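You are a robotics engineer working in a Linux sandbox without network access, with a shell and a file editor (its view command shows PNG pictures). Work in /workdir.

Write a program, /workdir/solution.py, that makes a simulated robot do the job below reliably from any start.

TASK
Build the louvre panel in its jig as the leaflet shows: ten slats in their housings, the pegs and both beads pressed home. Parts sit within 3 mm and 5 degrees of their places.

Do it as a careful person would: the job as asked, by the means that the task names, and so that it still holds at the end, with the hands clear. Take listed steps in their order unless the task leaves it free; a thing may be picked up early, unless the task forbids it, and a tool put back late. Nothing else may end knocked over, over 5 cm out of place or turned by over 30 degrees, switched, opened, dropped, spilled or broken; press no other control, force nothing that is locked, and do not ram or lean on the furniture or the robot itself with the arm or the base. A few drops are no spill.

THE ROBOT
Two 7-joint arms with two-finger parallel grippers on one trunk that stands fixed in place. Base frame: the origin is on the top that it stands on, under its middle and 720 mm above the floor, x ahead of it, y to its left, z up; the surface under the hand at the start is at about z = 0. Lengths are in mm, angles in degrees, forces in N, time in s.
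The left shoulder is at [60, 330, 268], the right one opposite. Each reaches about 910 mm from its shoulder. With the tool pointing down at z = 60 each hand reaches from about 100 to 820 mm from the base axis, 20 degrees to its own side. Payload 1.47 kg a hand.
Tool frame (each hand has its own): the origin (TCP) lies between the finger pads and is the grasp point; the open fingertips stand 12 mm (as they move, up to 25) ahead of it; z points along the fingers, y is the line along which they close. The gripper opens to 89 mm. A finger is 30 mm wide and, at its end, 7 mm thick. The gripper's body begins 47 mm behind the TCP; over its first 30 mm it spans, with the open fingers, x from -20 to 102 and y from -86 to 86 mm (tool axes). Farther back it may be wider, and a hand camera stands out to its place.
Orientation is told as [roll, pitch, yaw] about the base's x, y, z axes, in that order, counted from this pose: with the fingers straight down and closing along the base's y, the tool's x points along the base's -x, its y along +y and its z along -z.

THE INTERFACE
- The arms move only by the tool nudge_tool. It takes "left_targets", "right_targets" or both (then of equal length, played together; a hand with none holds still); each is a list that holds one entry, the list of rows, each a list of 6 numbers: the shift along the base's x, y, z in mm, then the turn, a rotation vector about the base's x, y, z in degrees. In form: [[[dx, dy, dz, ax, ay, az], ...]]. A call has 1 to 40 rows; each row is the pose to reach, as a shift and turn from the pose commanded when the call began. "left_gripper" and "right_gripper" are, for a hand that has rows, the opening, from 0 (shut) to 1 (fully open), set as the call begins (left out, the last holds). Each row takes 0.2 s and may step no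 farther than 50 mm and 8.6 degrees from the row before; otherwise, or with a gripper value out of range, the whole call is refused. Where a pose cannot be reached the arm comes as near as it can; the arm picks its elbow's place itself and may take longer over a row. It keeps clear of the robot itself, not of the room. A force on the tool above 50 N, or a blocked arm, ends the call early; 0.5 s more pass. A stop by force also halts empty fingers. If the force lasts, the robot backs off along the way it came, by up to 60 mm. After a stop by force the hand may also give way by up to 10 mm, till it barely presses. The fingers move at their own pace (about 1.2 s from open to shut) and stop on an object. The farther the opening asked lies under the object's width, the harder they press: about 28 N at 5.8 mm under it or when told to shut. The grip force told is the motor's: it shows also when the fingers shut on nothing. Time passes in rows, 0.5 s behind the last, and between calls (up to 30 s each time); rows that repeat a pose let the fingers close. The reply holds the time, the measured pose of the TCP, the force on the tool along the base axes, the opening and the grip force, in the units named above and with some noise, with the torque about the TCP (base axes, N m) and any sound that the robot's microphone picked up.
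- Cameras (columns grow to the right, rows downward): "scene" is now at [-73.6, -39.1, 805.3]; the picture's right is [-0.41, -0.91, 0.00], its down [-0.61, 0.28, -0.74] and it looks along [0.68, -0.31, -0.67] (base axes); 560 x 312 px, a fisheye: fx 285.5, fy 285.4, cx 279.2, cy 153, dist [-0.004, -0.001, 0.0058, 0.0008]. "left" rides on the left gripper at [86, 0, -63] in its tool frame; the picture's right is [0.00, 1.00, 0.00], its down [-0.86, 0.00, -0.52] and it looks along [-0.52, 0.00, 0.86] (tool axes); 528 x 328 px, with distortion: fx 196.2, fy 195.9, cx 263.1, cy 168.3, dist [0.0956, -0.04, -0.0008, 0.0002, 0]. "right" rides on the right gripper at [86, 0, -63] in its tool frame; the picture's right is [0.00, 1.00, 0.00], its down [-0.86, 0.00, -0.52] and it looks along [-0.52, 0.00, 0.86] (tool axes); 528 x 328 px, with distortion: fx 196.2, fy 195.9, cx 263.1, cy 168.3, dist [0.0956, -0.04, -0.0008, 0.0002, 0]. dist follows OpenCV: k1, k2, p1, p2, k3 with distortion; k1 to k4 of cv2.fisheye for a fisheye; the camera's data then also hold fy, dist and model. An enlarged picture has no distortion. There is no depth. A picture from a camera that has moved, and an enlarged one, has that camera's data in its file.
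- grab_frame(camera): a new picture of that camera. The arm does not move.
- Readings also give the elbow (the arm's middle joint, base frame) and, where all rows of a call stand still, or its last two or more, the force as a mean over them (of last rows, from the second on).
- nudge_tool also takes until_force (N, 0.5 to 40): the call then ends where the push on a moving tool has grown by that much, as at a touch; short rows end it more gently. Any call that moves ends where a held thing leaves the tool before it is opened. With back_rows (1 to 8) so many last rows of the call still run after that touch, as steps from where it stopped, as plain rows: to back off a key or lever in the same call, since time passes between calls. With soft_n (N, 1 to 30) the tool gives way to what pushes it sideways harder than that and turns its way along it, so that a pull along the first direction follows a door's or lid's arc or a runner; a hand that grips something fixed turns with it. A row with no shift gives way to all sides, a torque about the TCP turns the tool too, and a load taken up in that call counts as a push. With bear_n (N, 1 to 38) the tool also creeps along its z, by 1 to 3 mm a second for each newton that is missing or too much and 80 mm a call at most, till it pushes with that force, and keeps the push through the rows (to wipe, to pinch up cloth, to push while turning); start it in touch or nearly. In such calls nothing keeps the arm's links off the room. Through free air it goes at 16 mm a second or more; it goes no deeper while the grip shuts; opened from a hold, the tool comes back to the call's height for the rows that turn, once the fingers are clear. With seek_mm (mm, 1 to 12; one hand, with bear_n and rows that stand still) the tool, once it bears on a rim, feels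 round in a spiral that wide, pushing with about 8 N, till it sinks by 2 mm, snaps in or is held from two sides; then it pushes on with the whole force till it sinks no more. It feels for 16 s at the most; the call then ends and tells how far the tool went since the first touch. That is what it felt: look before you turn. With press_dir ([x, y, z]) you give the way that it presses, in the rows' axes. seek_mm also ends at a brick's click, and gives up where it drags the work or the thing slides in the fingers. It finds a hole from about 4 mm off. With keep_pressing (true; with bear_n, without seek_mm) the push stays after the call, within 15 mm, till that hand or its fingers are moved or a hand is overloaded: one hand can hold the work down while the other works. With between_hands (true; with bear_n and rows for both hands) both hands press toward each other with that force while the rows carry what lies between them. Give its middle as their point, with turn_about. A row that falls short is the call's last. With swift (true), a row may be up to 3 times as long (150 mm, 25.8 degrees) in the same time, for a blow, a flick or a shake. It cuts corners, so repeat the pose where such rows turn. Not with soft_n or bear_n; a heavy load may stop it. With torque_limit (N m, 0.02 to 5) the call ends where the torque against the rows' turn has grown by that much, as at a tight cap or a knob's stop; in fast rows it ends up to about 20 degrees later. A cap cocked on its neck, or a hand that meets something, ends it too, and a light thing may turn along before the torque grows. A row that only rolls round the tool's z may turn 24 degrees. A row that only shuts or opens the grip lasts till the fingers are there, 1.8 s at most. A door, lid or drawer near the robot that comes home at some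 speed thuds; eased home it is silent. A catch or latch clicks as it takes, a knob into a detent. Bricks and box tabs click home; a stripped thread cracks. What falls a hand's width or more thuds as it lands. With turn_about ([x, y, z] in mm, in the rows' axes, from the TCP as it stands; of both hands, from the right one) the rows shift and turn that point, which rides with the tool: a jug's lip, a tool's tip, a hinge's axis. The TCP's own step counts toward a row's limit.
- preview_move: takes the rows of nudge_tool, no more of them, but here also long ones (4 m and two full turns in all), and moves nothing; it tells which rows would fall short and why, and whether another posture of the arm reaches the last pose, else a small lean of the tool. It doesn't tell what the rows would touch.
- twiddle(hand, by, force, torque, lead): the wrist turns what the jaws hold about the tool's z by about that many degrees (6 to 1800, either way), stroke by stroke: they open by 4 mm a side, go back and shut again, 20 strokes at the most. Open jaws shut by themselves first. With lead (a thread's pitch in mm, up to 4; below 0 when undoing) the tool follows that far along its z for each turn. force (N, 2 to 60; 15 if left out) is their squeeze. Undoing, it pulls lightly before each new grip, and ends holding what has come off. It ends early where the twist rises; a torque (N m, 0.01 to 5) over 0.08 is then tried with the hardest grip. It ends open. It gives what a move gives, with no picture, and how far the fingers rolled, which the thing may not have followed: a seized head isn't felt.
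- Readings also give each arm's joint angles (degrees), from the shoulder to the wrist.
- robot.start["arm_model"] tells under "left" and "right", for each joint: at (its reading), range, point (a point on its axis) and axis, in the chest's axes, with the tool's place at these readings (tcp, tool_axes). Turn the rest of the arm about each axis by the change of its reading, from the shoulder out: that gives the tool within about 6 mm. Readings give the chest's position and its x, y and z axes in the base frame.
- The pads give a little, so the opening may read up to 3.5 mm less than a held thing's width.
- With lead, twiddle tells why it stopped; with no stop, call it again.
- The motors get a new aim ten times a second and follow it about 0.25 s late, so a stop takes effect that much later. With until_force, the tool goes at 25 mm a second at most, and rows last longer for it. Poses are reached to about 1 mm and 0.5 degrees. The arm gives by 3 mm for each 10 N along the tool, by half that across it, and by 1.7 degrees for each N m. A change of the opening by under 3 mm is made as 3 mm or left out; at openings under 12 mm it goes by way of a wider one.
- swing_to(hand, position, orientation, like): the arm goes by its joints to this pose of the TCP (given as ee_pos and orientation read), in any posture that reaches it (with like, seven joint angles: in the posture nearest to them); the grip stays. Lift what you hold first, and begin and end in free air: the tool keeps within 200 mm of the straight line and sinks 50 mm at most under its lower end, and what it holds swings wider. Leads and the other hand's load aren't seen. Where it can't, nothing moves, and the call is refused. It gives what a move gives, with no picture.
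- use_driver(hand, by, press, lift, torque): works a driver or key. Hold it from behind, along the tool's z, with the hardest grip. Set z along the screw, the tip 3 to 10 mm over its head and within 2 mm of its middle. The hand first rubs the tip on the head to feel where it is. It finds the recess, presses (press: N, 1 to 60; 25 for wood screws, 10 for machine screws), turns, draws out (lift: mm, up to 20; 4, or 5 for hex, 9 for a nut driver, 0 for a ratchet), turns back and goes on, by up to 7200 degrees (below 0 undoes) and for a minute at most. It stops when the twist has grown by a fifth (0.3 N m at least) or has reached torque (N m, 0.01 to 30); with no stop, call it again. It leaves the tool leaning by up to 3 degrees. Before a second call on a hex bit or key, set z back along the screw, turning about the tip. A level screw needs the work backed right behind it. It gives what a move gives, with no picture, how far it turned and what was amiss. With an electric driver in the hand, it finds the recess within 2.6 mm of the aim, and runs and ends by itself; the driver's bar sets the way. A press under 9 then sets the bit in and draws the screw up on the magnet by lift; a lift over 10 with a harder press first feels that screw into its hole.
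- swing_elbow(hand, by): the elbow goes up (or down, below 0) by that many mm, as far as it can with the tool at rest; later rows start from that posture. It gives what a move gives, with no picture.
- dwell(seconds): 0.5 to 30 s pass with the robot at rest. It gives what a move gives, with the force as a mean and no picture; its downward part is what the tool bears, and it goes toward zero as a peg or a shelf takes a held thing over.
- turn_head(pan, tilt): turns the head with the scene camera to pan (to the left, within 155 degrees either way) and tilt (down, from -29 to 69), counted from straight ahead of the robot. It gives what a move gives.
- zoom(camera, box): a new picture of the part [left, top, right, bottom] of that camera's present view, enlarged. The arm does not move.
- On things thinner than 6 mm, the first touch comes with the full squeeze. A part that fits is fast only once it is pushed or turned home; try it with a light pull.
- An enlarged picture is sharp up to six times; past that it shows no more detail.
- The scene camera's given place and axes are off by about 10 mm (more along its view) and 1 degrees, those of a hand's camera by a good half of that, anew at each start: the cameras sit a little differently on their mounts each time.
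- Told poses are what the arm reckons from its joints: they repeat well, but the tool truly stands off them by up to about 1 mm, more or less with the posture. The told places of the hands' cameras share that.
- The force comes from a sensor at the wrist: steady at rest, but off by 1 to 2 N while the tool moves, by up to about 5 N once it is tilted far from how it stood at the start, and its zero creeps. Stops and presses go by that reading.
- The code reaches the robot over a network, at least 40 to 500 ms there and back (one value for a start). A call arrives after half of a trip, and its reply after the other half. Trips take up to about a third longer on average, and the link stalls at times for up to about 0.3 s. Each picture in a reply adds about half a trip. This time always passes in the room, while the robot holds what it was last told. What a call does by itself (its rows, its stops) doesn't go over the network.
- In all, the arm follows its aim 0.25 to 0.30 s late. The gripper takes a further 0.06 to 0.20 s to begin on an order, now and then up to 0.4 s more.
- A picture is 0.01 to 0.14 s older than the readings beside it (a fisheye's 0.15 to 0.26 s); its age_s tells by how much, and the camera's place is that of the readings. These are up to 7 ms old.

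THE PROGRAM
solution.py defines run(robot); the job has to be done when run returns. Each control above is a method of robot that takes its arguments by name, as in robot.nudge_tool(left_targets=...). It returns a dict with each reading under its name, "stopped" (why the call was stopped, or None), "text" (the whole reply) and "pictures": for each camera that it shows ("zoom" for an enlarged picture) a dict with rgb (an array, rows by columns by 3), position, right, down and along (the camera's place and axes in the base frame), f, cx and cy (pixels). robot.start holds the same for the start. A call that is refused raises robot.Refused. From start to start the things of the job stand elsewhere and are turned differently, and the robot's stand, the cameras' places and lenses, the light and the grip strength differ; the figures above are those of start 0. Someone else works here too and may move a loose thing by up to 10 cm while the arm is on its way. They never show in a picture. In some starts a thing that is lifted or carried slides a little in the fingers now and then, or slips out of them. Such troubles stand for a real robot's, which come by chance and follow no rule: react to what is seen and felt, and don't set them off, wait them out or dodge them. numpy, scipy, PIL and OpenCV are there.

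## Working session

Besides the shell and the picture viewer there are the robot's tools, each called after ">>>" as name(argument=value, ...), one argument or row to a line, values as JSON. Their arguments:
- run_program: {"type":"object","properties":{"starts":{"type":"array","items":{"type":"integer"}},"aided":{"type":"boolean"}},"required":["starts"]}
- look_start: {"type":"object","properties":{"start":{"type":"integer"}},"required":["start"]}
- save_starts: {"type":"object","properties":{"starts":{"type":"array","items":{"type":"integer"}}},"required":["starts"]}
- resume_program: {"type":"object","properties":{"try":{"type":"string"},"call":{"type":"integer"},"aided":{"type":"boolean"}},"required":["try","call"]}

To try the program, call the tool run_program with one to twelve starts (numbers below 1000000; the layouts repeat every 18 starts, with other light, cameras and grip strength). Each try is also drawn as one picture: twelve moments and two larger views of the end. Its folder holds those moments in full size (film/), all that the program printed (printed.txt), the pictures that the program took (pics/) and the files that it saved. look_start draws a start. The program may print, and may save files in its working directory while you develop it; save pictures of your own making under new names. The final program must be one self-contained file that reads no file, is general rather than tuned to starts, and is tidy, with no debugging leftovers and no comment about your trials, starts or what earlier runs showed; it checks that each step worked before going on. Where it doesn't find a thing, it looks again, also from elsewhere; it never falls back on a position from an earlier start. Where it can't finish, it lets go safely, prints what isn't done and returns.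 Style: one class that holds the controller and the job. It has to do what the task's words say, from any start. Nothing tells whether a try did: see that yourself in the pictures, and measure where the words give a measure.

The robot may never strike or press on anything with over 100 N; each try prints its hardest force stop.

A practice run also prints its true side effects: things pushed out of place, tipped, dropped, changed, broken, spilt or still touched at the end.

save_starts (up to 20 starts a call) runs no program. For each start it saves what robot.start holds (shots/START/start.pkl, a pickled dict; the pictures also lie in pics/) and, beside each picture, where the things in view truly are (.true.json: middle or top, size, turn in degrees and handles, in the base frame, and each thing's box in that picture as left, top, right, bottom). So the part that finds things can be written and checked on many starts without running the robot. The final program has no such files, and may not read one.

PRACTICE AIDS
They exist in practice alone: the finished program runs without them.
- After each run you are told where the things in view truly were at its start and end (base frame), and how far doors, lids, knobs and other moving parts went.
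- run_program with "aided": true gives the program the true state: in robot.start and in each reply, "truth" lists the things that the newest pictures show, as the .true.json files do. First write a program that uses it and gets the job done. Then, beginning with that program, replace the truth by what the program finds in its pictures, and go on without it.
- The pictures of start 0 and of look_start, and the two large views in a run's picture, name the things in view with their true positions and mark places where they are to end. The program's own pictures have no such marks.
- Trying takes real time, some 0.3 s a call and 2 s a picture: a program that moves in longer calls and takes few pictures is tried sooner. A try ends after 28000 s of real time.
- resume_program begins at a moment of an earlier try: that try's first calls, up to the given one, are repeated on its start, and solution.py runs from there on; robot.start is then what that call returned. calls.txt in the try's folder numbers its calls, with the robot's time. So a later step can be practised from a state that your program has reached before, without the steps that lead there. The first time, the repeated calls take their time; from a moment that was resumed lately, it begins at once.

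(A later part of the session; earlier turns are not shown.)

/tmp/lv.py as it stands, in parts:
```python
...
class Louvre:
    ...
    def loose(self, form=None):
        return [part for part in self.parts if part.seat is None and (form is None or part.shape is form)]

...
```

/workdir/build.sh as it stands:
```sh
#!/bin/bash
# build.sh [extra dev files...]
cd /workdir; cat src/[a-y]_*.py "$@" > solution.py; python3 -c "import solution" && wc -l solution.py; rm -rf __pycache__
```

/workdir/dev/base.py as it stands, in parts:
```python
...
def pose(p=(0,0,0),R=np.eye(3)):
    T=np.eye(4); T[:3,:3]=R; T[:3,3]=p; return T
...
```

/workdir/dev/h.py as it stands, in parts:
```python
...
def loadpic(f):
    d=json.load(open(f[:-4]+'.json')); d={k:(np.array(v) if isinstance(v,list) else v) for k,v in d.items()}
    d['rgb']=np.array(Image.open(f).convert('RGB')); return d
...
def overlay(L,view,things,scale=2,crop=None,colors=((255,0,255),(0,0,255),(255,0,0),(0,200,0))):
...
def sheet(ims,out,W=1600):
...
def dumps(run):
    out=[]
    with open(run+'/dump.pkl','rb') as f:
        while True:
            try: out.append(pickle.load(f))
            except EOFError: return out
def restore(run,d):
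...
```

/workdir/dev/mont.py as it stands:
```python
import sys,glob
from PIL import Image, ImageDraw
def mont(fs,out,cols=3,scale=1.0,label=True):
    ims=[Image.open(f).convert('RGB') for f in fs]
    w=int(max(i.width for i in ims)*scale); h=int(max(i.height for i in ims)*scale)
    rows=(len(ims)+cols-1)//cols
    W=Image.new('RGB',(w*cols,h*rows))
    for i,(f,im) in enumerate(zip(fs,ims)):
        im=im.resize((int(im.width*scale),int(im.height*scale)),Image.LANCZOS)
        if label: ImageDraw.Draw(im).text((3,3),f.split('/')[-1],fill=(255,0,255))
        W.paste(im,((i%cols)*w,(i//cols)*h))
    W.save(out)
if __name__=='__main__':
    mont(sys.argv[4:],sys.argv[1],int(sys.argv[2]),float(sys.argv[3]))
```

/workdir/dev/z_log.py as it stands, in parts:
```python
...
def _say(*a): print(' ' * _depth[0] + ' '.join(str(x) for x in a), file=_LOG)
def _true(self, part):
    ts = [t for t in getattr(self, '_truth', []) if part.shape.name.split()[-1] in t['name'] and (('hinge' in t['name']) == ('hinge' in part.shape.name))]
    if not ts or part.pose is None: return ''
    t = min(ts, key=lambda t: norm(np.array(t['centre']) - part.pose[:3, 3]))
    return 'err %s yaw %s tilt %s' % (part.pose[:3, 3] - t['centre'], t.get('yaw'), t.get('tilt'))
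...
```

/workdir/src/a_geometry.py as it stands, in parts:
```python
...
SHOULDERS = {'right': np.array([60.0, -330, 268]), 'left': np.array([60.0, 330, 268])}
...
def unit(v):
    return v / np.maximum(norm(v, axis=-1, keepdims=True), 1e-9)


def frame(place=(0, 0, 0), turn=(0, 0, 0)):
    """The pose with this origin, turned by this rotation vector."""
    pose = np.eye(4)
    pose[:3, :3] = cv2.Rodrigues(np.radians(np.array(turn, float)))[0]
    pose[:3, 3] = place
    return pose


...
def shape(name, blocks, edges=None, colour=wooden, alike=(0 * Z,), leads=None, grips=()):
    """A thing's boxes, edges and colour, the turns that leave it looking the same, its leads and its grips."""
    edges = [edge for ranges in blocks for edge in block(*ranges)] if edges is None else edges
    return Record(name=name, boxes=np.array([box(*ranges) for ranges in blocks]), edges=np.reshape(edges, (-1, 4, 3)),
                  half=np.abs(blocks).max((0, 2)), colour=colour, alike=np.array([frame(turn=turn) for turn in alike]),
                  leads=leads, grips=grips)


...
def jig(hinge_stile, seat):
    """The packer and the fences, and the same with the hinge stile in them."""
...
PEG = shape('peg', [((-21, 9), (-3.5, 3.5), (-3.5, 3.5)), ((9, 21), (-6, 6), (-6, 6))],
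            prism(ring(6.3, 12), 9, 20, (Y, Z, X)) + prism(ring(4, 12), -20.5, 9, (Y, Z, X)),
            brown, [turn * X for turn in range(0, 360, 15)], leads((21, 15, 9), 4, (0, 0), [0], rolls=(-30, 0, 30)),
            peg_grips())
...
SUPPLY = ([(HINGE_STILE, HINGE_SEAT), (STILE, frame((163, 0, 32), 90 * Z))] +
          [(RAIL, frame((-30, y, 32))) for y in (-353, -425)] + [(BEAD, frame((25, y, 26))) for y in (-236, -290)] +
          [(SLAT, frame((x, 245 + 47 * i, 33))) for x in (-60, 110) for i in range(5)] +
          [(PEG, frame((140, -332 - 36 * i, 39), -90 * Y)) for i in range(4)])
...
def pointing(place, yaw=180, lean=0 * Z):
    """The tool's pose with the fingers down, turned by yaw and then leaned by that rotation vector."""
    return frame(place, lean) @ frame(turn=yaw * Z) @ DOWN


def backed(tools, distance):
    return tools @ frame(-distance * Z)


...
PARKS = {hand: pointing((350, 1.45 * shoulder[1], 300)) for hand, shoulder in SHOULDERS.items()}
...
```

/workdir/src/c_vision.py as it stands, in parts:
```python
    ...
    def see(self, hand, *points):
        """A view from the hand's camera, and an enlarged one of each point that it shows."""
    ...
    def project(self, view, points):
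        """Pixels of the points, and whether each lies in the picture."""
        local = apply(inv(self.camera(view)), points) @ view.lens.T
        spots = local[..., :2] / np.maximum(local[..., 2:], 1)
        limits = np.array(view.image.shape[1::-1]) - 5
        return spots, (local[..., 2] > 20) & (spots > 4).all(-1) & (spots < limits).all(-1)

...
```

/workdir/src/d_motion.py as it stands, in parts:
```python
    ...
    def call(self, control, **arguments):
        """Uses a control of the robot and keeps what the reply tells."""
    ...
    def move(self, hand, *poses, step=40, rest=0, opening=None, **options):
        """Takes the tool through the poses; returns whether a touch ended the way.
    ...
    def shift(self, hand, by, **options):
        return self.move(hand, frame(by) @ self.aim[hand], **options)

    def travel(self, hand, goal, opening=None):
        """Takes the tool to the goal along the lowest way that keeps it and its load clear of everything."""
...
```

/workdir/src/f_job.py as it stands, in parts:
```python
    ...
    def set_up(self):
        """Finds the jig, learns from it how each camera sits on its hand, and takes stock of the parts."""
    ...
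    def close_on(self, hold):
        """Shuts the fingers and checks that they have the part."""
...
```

```bash
cd /workdir && cat > dev/v1.py <<'E'
from h import *
run=sys.argv[1]; D=dumps(run); ims=[]
for c in map(int,sys.argv[2:]):
    d=next(d for d in D if d['call']==c); L,p,vs=restore(run,d); v=vs[-1]
    s=L.project(v,p.pose[:3,3])[0].astype(int); r=130 if 'zoom' in v.file else 50
    x,y=np.clip(s-r,0,np.array(v.image.shape[1::-1])-2*r); k=130/r
    raw=cv2.resize(v.image.clip(0,255).astype(np.uint8),None,fx=k,fy=k,interpolation=cv2.INTER_CUBIC); ov=overlay(L,v,[p],k)
    x,y=int(x*k),int(y*k); im=np.hstack([raw[y:y+260,x:x+260],ov[y:y+260,x:x+260]]).copy(); cv2.putText(im,str(c),(2,14),0,.5,(0,0,255),1); ims.append(im)
sheet(ims,'pics/v1.png',1570)
E
python3 dev/v1.py runs/022_start1 112 115 126 129 135 139 142 163 176 195 230 234; grep -n -B3 "leant" runs/022_start1/log.txt | cut -c1-200 | head -20
```

```text
193-   search 0.45 peg@[ 633.2 -303.7   32.6   44.2   13.1  127.2] err [ 6.2 22.3 11.6] yaw -68.0 tilt 85 1.1s
194-   search 0.45 peg@[ 609.9 -321.1   27.6   44.3   -1.4   90.9] err [-17.1   4.9   6.6] yaw -68.0 tilt 85 1.1s
195-  stock bead:0.69 bead:0.74 slat:0.62 slat:0.62 slat:- slat:0.49 slat:0.47 slat:0.61 slat:0.62 slat:0.54 slat:0.38 slat:0.36 peg:0.45 peg:- 3.9s
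196:  . #317 r  [607.8, -576.3, 160.4] F [0.1, -0.6, -0.1] w 88.8 J [-30, 29, 8, 90, -4, 62, -77]  ['the right upper arm leant on something, up to 5 N']
```

View /workdir/pics/v1.png

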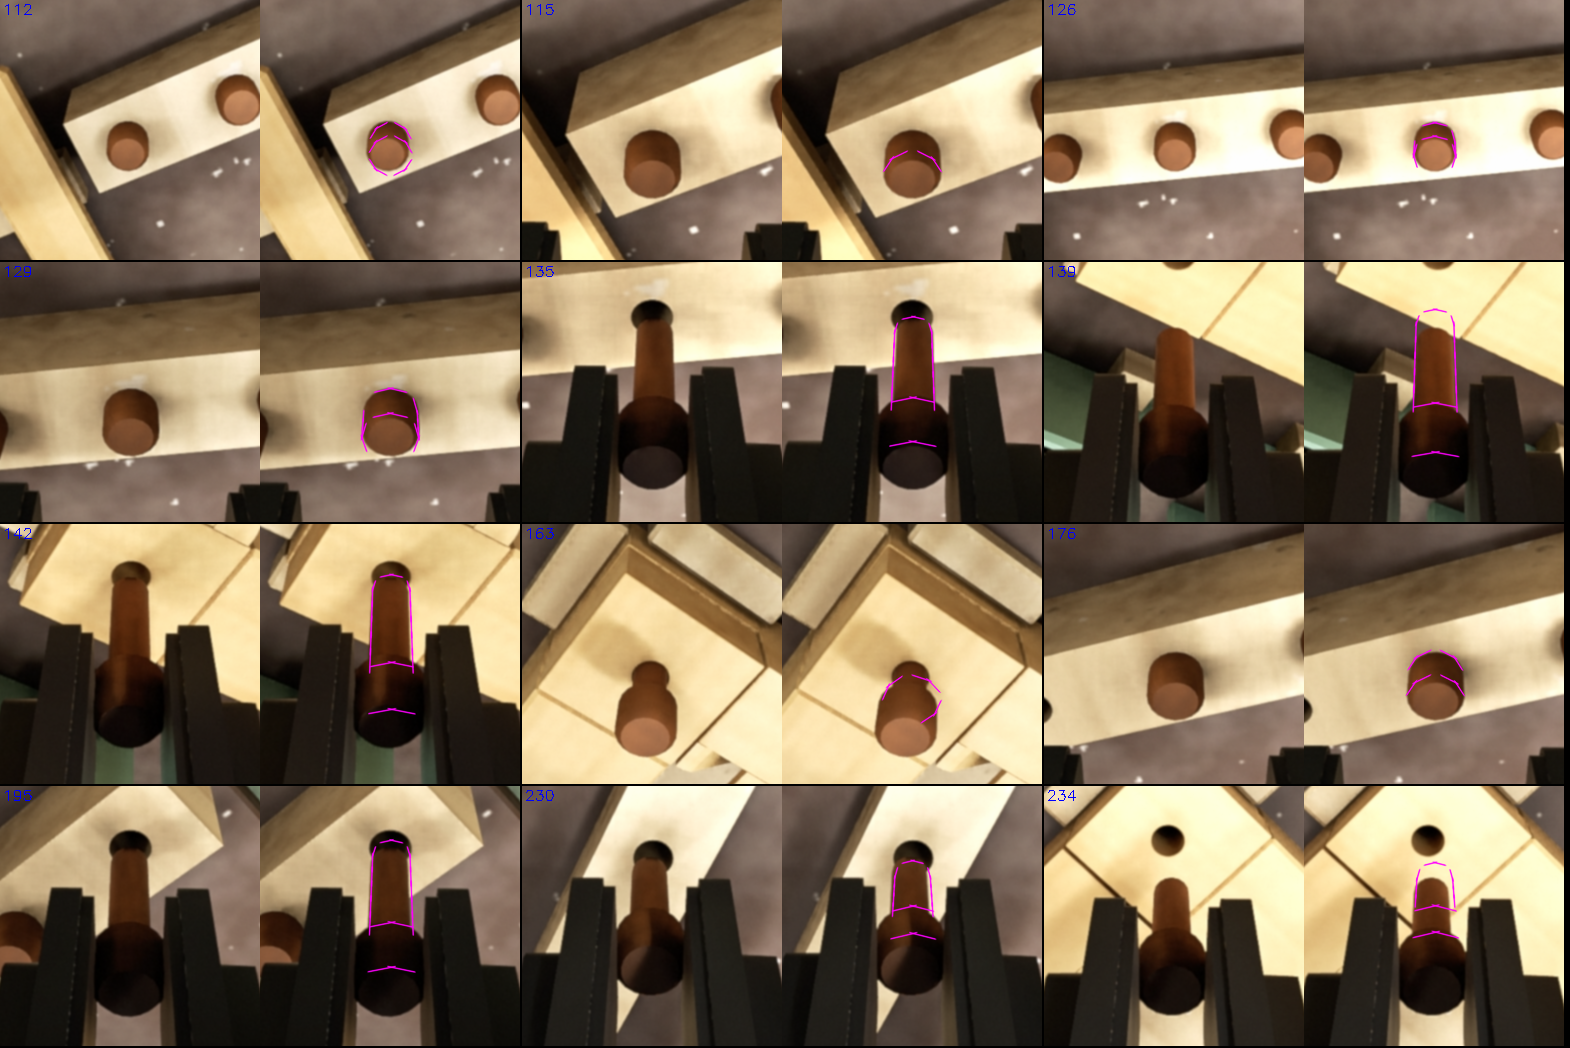

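```bash
cd /workdir && cat > dev/z_probe1.py <<'E'
def _main(L):
    L.set_up()
    p = L.loose(PEG)[1]; p.pose = L.jig.pose @ SUPPLY[-3][1]
    hold = Record(hand='right', part=p, pose=PEG.grips[0].pose, width=12.6, opening=30)
    hold.pose = inv(p.pose) @ pointing(p.pose[:3, 3] + 35.5 * Z)
    L.travel('right', backed(p.pose @ hold.pose, 45), 30); L.move('right', p.pose @ hold.pose, step=5); L.close_on(hold); L.hold = hold
    L.shift('right', 60 * Z, step=10)
    L.travel('right', pointing((500, -20, 150), 180, (0, 0, 0)))
    c = p.pose[:3, 3]
    for yaw in (180,):
        T = pointing(c, yaw, (-60, 0, 0))
        L.move('left', backed(T, 160), backed(T, 70)); L.see('left', c); L.see('right', c)
        _say('peg', c, _true(L, p))
    L.move('left', backed(T, 160)); L.move('left', PARKS['left'])
    L.travel('right', pointing((607.8, -576.3, 160.4), 180))
    _say(L.reading['right_joint angles'], L.reading['right_elbow'])
    for place, yaw in (((480, 0, 330), 215), ((330, 120, 400), 235), ((540, -150, 300), 195)):
        L.move('left', pointing(place, yaw) @ frame(turn=-35 * Y)); L.see('left', (140, -290, 280))
        _say(L.reading['left_joint angles'])
    L.call('turn_head', pan=-55, tilt=65); L.call('grab_frame', camera='scene')
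    L.call('turn_head', pan=55, tilt=65); L.call('grab_frame', camera='scene')
E
./build.sh dev/z_log.py dev/z_probe1.py
```

```text
1293 solution.py
```

>>> run_program(
  starts=[1],
  aided=true,
)

```text
start 1: the program ran to its end; ended at 129 s after 67 calls; force stops 0; side effects: shutter peg2 is still touched; picture: runs/023_start1/film.png
truly, at the start (base frame, mm): closing stile middle [660.0, -127.0, 32.0], turned 90.0 degrees; louvre rail middle [442.0, -576.0, 32.0], turned 109.0 degrees; louvre rail middle [467.0, -480.0, 32.0], turned 90.0 degrees; louvre slat middle [607.0, 118.0, 33.0], turned 90.0 degrees; louvre slat middle [607.0, 165.0, 33.0], turned 90.0 degrees; louvre slat middle [607.0, 212.0, 33.0], turned 90.0 degrees; louvre slat middle [607.0, 259.0, 33.0], turned 90.0 degrees; louvre slat middle [607.0, 306.0, 33.0], turned 90.0 degrees; louvre slat middle [437.0, 118.0, 33.0], turned 90.0 degrees; louvre slat middle [437.0, 165.0, 33.0], turned 90.0 degrees; louvre slat middle [437.0, 212.0, 33.0], turned 90.0 degrees; louvre slat middle [437.0, 259.0, 33.0], turned 90.0 degrees; louvre slat middle [437.0, 306.0, 33.0], turned 90.0 degrees; cover bead middle [522.0, -417.0, 26.0], turned -180.0 degrees; oak peg middle [637.0, -567.0, 39.0], turned 90.0 degrees; oak peg middle [637.0, -531.0, 39.0], turned 90.0 degrees
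truly, at the end (base frame, mm): closing stile middle [660.0, -127.0, 32.0], turned 90.0 degrees; louvre rail middle [442.0, -576.0, 32.0], turned 109.0 degrees; louvre rail middle [467.0, -480.0, 32.0], turned 90.0 degrees; louvre slat middle [607.0, 118.0, 33.0], turned 90.0 degrees; louvre slat middle [607.0, 165.0, 33.0], turned 90.0 degrees; louvre slat middle [607.0, 212.0, 33.0], turned 90.0 degrees; louvre slat middle [437.0, 118.0, 33.0], turned 90.0 degrees; louvre slat middle [437.0, 165.0, 33.0], turned 90.0 degrees; louvre slat middle [437.0, 212.0, 33.0], turned 90.0 degrees; louvre slat middle [437.0, 259.0, 33.0], turned 90.0 degrees; louvre slat middle [437.0, 306.0, 33.0], turned 90.0 degrees; cover bead middle [522.0, -417.0, 26.0], turned -180.0 degrees; oak peg middle [637.0, -567.0, 39.0], turned 90.0 degrees; oak peg middle [637.0, -531.0, 39.0], turned 90.0 degrees; cover bead middle [522.0, -363.0, 26.0], turned -180.0 degrees; oak peg middle [606.0, -577.0, 125.0], turned 90.0 degrees
```

```bash
cd /workdir && tail -8 runs/023_start1/log.txt | cut -c1-220; ls runs/023_start1/pics/*.png | tail -12 | xargs -n1 basename | tr '\n' ' '; python3 dev/mont.py pics/m.png 3 1 $(ls runs/023_start1/pics/*.png | tail -12)
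```

```text
. #44 r  [638.2, -494.8, 74.3] F [0.0, -0.2, -0.1] w 12.9 J [1, 37, -21, 94, 16, 52, -26]  
peg [500.5 -20.  114.5] err [-135.8  497.2   63.5] yaw 90.0 tilt 0
[-4.4, 31.0, -25.3, 89.2, 14.5, 63.2, -33.2] [248.9, -367.1, 495.0]
[17.4, 25.1, 9.9, 71.3, 26.3, 100.9, 63.2]
[9.7, -21.3, 3.2, 114.8, 34.0, 99.9, 69.5]
. #61 l  [488.8, -83.5, 322.9] F [-0.3, 1.3, -0.4] w 88.8 J [28, 56, 16, 21, 18, 119, 71]  
[28.2, 56.2, 16.2, 20.6, 18.2, 118.7, 70.9]
END t=128 calls 67 cpu 11
062_left.png 063_zoom.png 064_right.png 065_zoom.png 072_left.png 073_zoom.png 075_left.png 076_zoom.png 079_left.png 080_zoom.png 082_scene.png 084_scene.png 
```

View /workdir/pics/m.png

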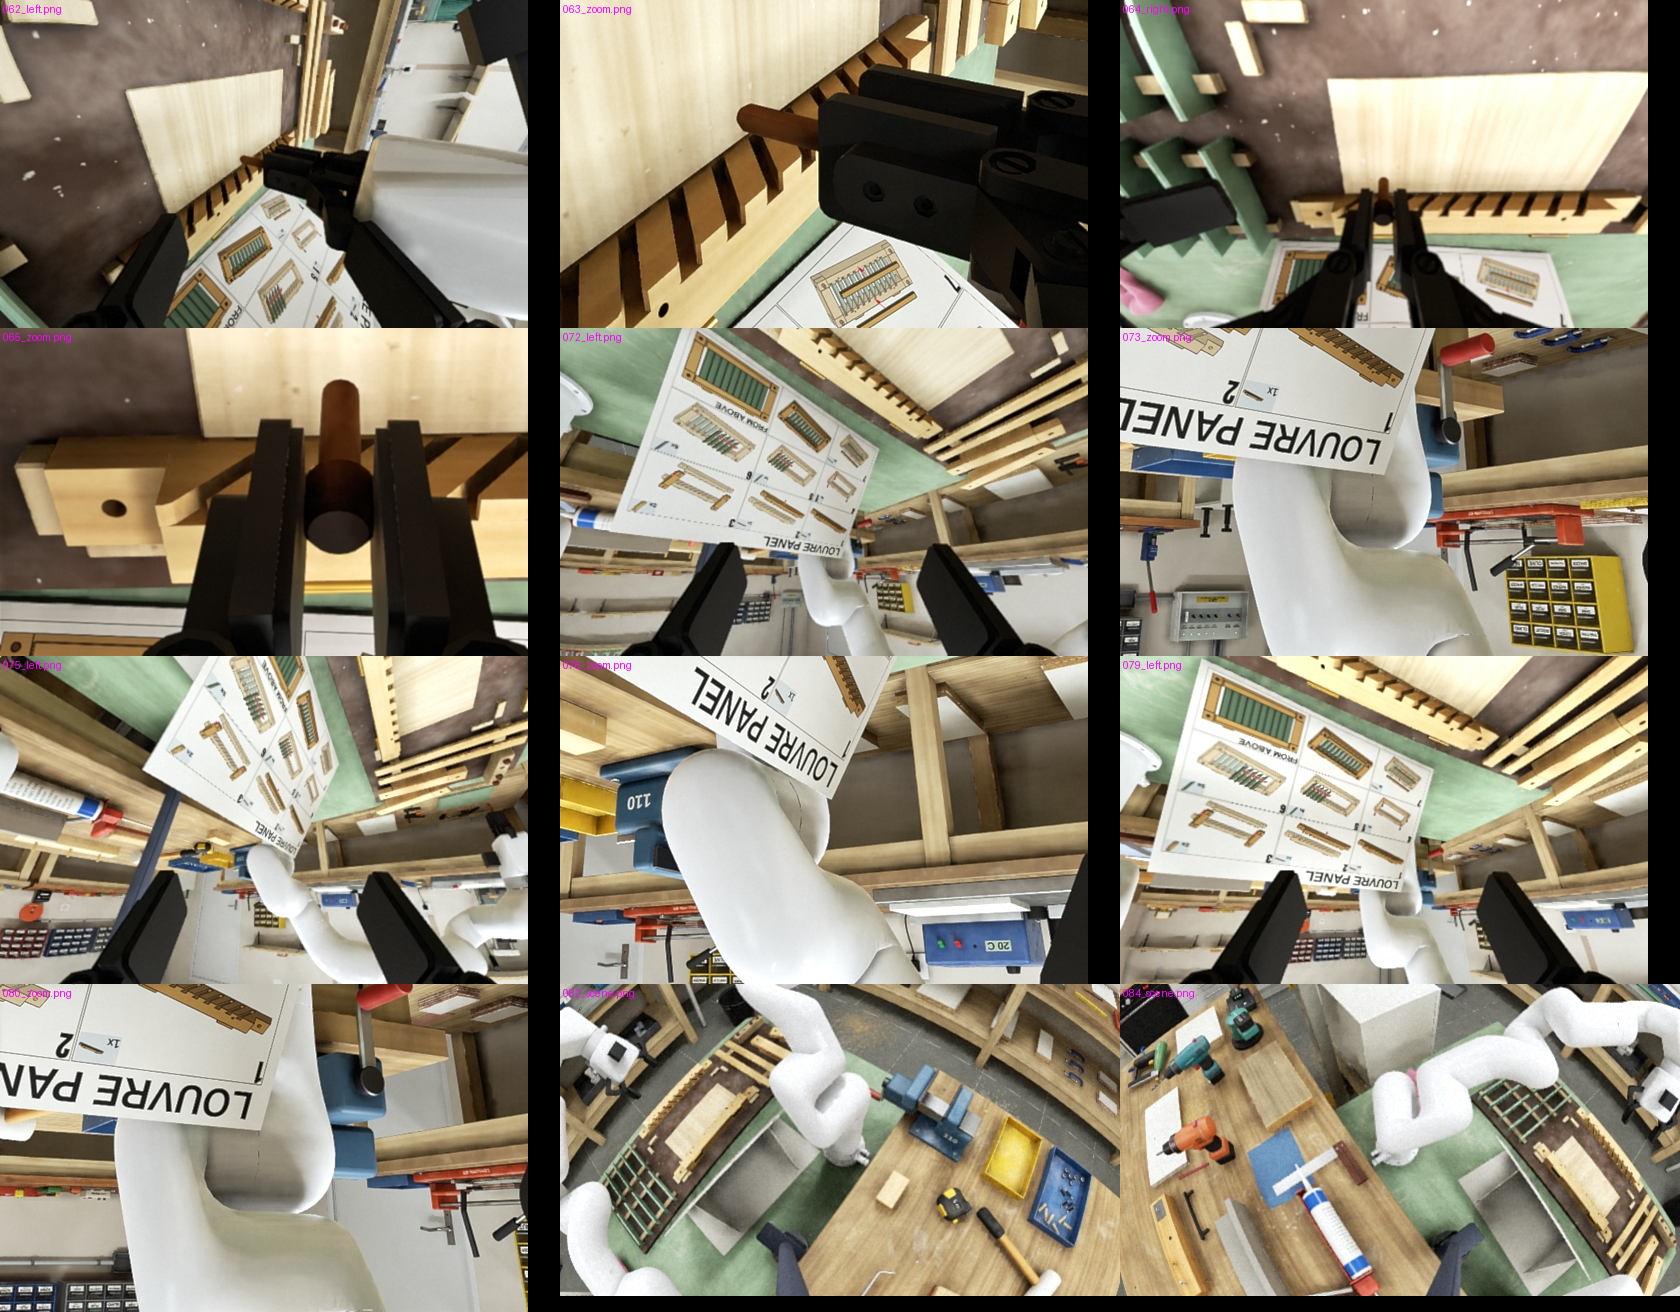

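```bash
cd /workdir && cat > dev/l2.py <<'E'
from h import *
def ray(f,u,v):
    p=loadpic(glob.glob('runs/023_start1/pics/%s_*.png'%f)[0]); K=np.array([[p['f'],0,p['cx']],[0,p.get('fy',p['f']),p['cy']],[0,0,1]])
    x,y=cv2.undistortPoints(np.array([[[u,v]]],float),K,np.array(p.get('dist',[0]*5),float))[0,0]
    T=frame(p['position']); T[:3,:3]=np.c_[p['right'],p['down'],p['along']]; T=T@frame((-3.7,2.9,6.7),(.5,-.4,0))
    return T[:3,3],unit(T[:3,:3]@[x,y,1])
def tri(*a):
    R=[ray(*x) for x in a]; A=sum(np.eye(3)-np.outer(d,d) for o,d in R); P=np.linalg.solve(A,sum((np.eye(3)-np.outer(d,d))@o for o,d in R))
    return P,[round(norm(np.cross(P-o,d)),1) for o,d in R]
print(tri(('073',265,146),('076',272,143),('080',262,146)))
print(tri(('072',54,203),('075',144,112),('079',28,218)))
print('bottom',tri(('072',320,141),('075',342,77),('079',314,111)))
# bulge: capsule lateral offset c, radius r
S=SHOULDERS['right']; j1,j2=np.radians([-4.4,31]); f=np.array([np.cos(j1),np.sin(j1),0]); l=np.cross(Z,f); u=f*np.sin(j2)+Z*np.cos(j2)
from scipy.optimize import least_squares
sil=[('073',113,150),('073',118,200),('073',131,260),('080',115,150),('080',120,220),('080',128,290),('076',103,150),('076',125,225),('076',150,275),('076',160,94),('073',210,170),('080',204,185)]
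def dist(x,o,d):
    s=np.linspace(0,150,151)[:,None]; return norm(np.cross(S+l*x[0]+u*s-o,d),axis=1).min()-x[1]
r=least_squares(lambda x:[dist(x,*ray(*a)) for a in sil],[80,45]); print(r.x,r.fun)
E
python3 dev/l2.py
```

```text
(array([ 146.1 , -279.83,  265.4 ]), [np.float64(0.1), np.float64(0.3), np.float64(0.4)])
(array([186.2 , 137.82, 265.5 ]), [np.float64(2.5), np.float64(2.6), np.float64(2.9)])
bottom (array([ 339.53, -218.68,   64.02]), [np.float64(47.0), np.float64(62.7), np.float64(27.0)])
[97.55 36.81] [-3.93 -0.82  0.73 -7.35 -4.9  -2.83  3.23  9.19  8.55  5.76 -0.72 -6.91]
```

```bash
cd /workdir; ls; ls src dev runs | head -120; cat build.sh; wc -l src/*
```

```text
build.sh
dev
pics
runs
shots
solution.py
src
start0
dev:
aided1.py
base.py
cal006.npy
cal1.py
g1.py
h.py
l1.py
l2.py
mont.py
o1.py
o2.py
p1.py
t1.py
t2.py
t3.py
t4.py
t5.py
t6.py
t7.py
t8.py
v1.py
vis.py
z_log.py
z_probe1.py

runs:
006_start1
007_start1
008_start1
009_start1
010_start1
011_start1
012_start1
013_start1
014_start1
015_start1
015_start12
015_start13
015_start14
015_start15
015_start2
015_start3
015_start4
015_start6
015_start7
015_start8
015_start9
016_start0
016_start10
016_start11
016_start16
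016_start17
016_start19
016_start24
016_start25
016_start30
016_start5
017_start1
018_start1
019_start1
020_start1
021_start1
022_start1
023_start1

src:
a_geometry.py
b_class.py
c_vision.py
d_motion.py
e_plan.py
f_job.py
#!/bin/bash
# build.sh [extra dev files...]
cd /workdir; cat src/[a-y]_*.py "$@" > solution.py; python3 -c "import solution" && wc -l solution.py; rm -rf __pycache__
  409 src/a_geometry.py
   34 src/b_class.py
  237 src/c_vision.py
  113 src/d_motion.py
   70 src/e_plan.py
  327 src/f_job.py
 1190 total
```

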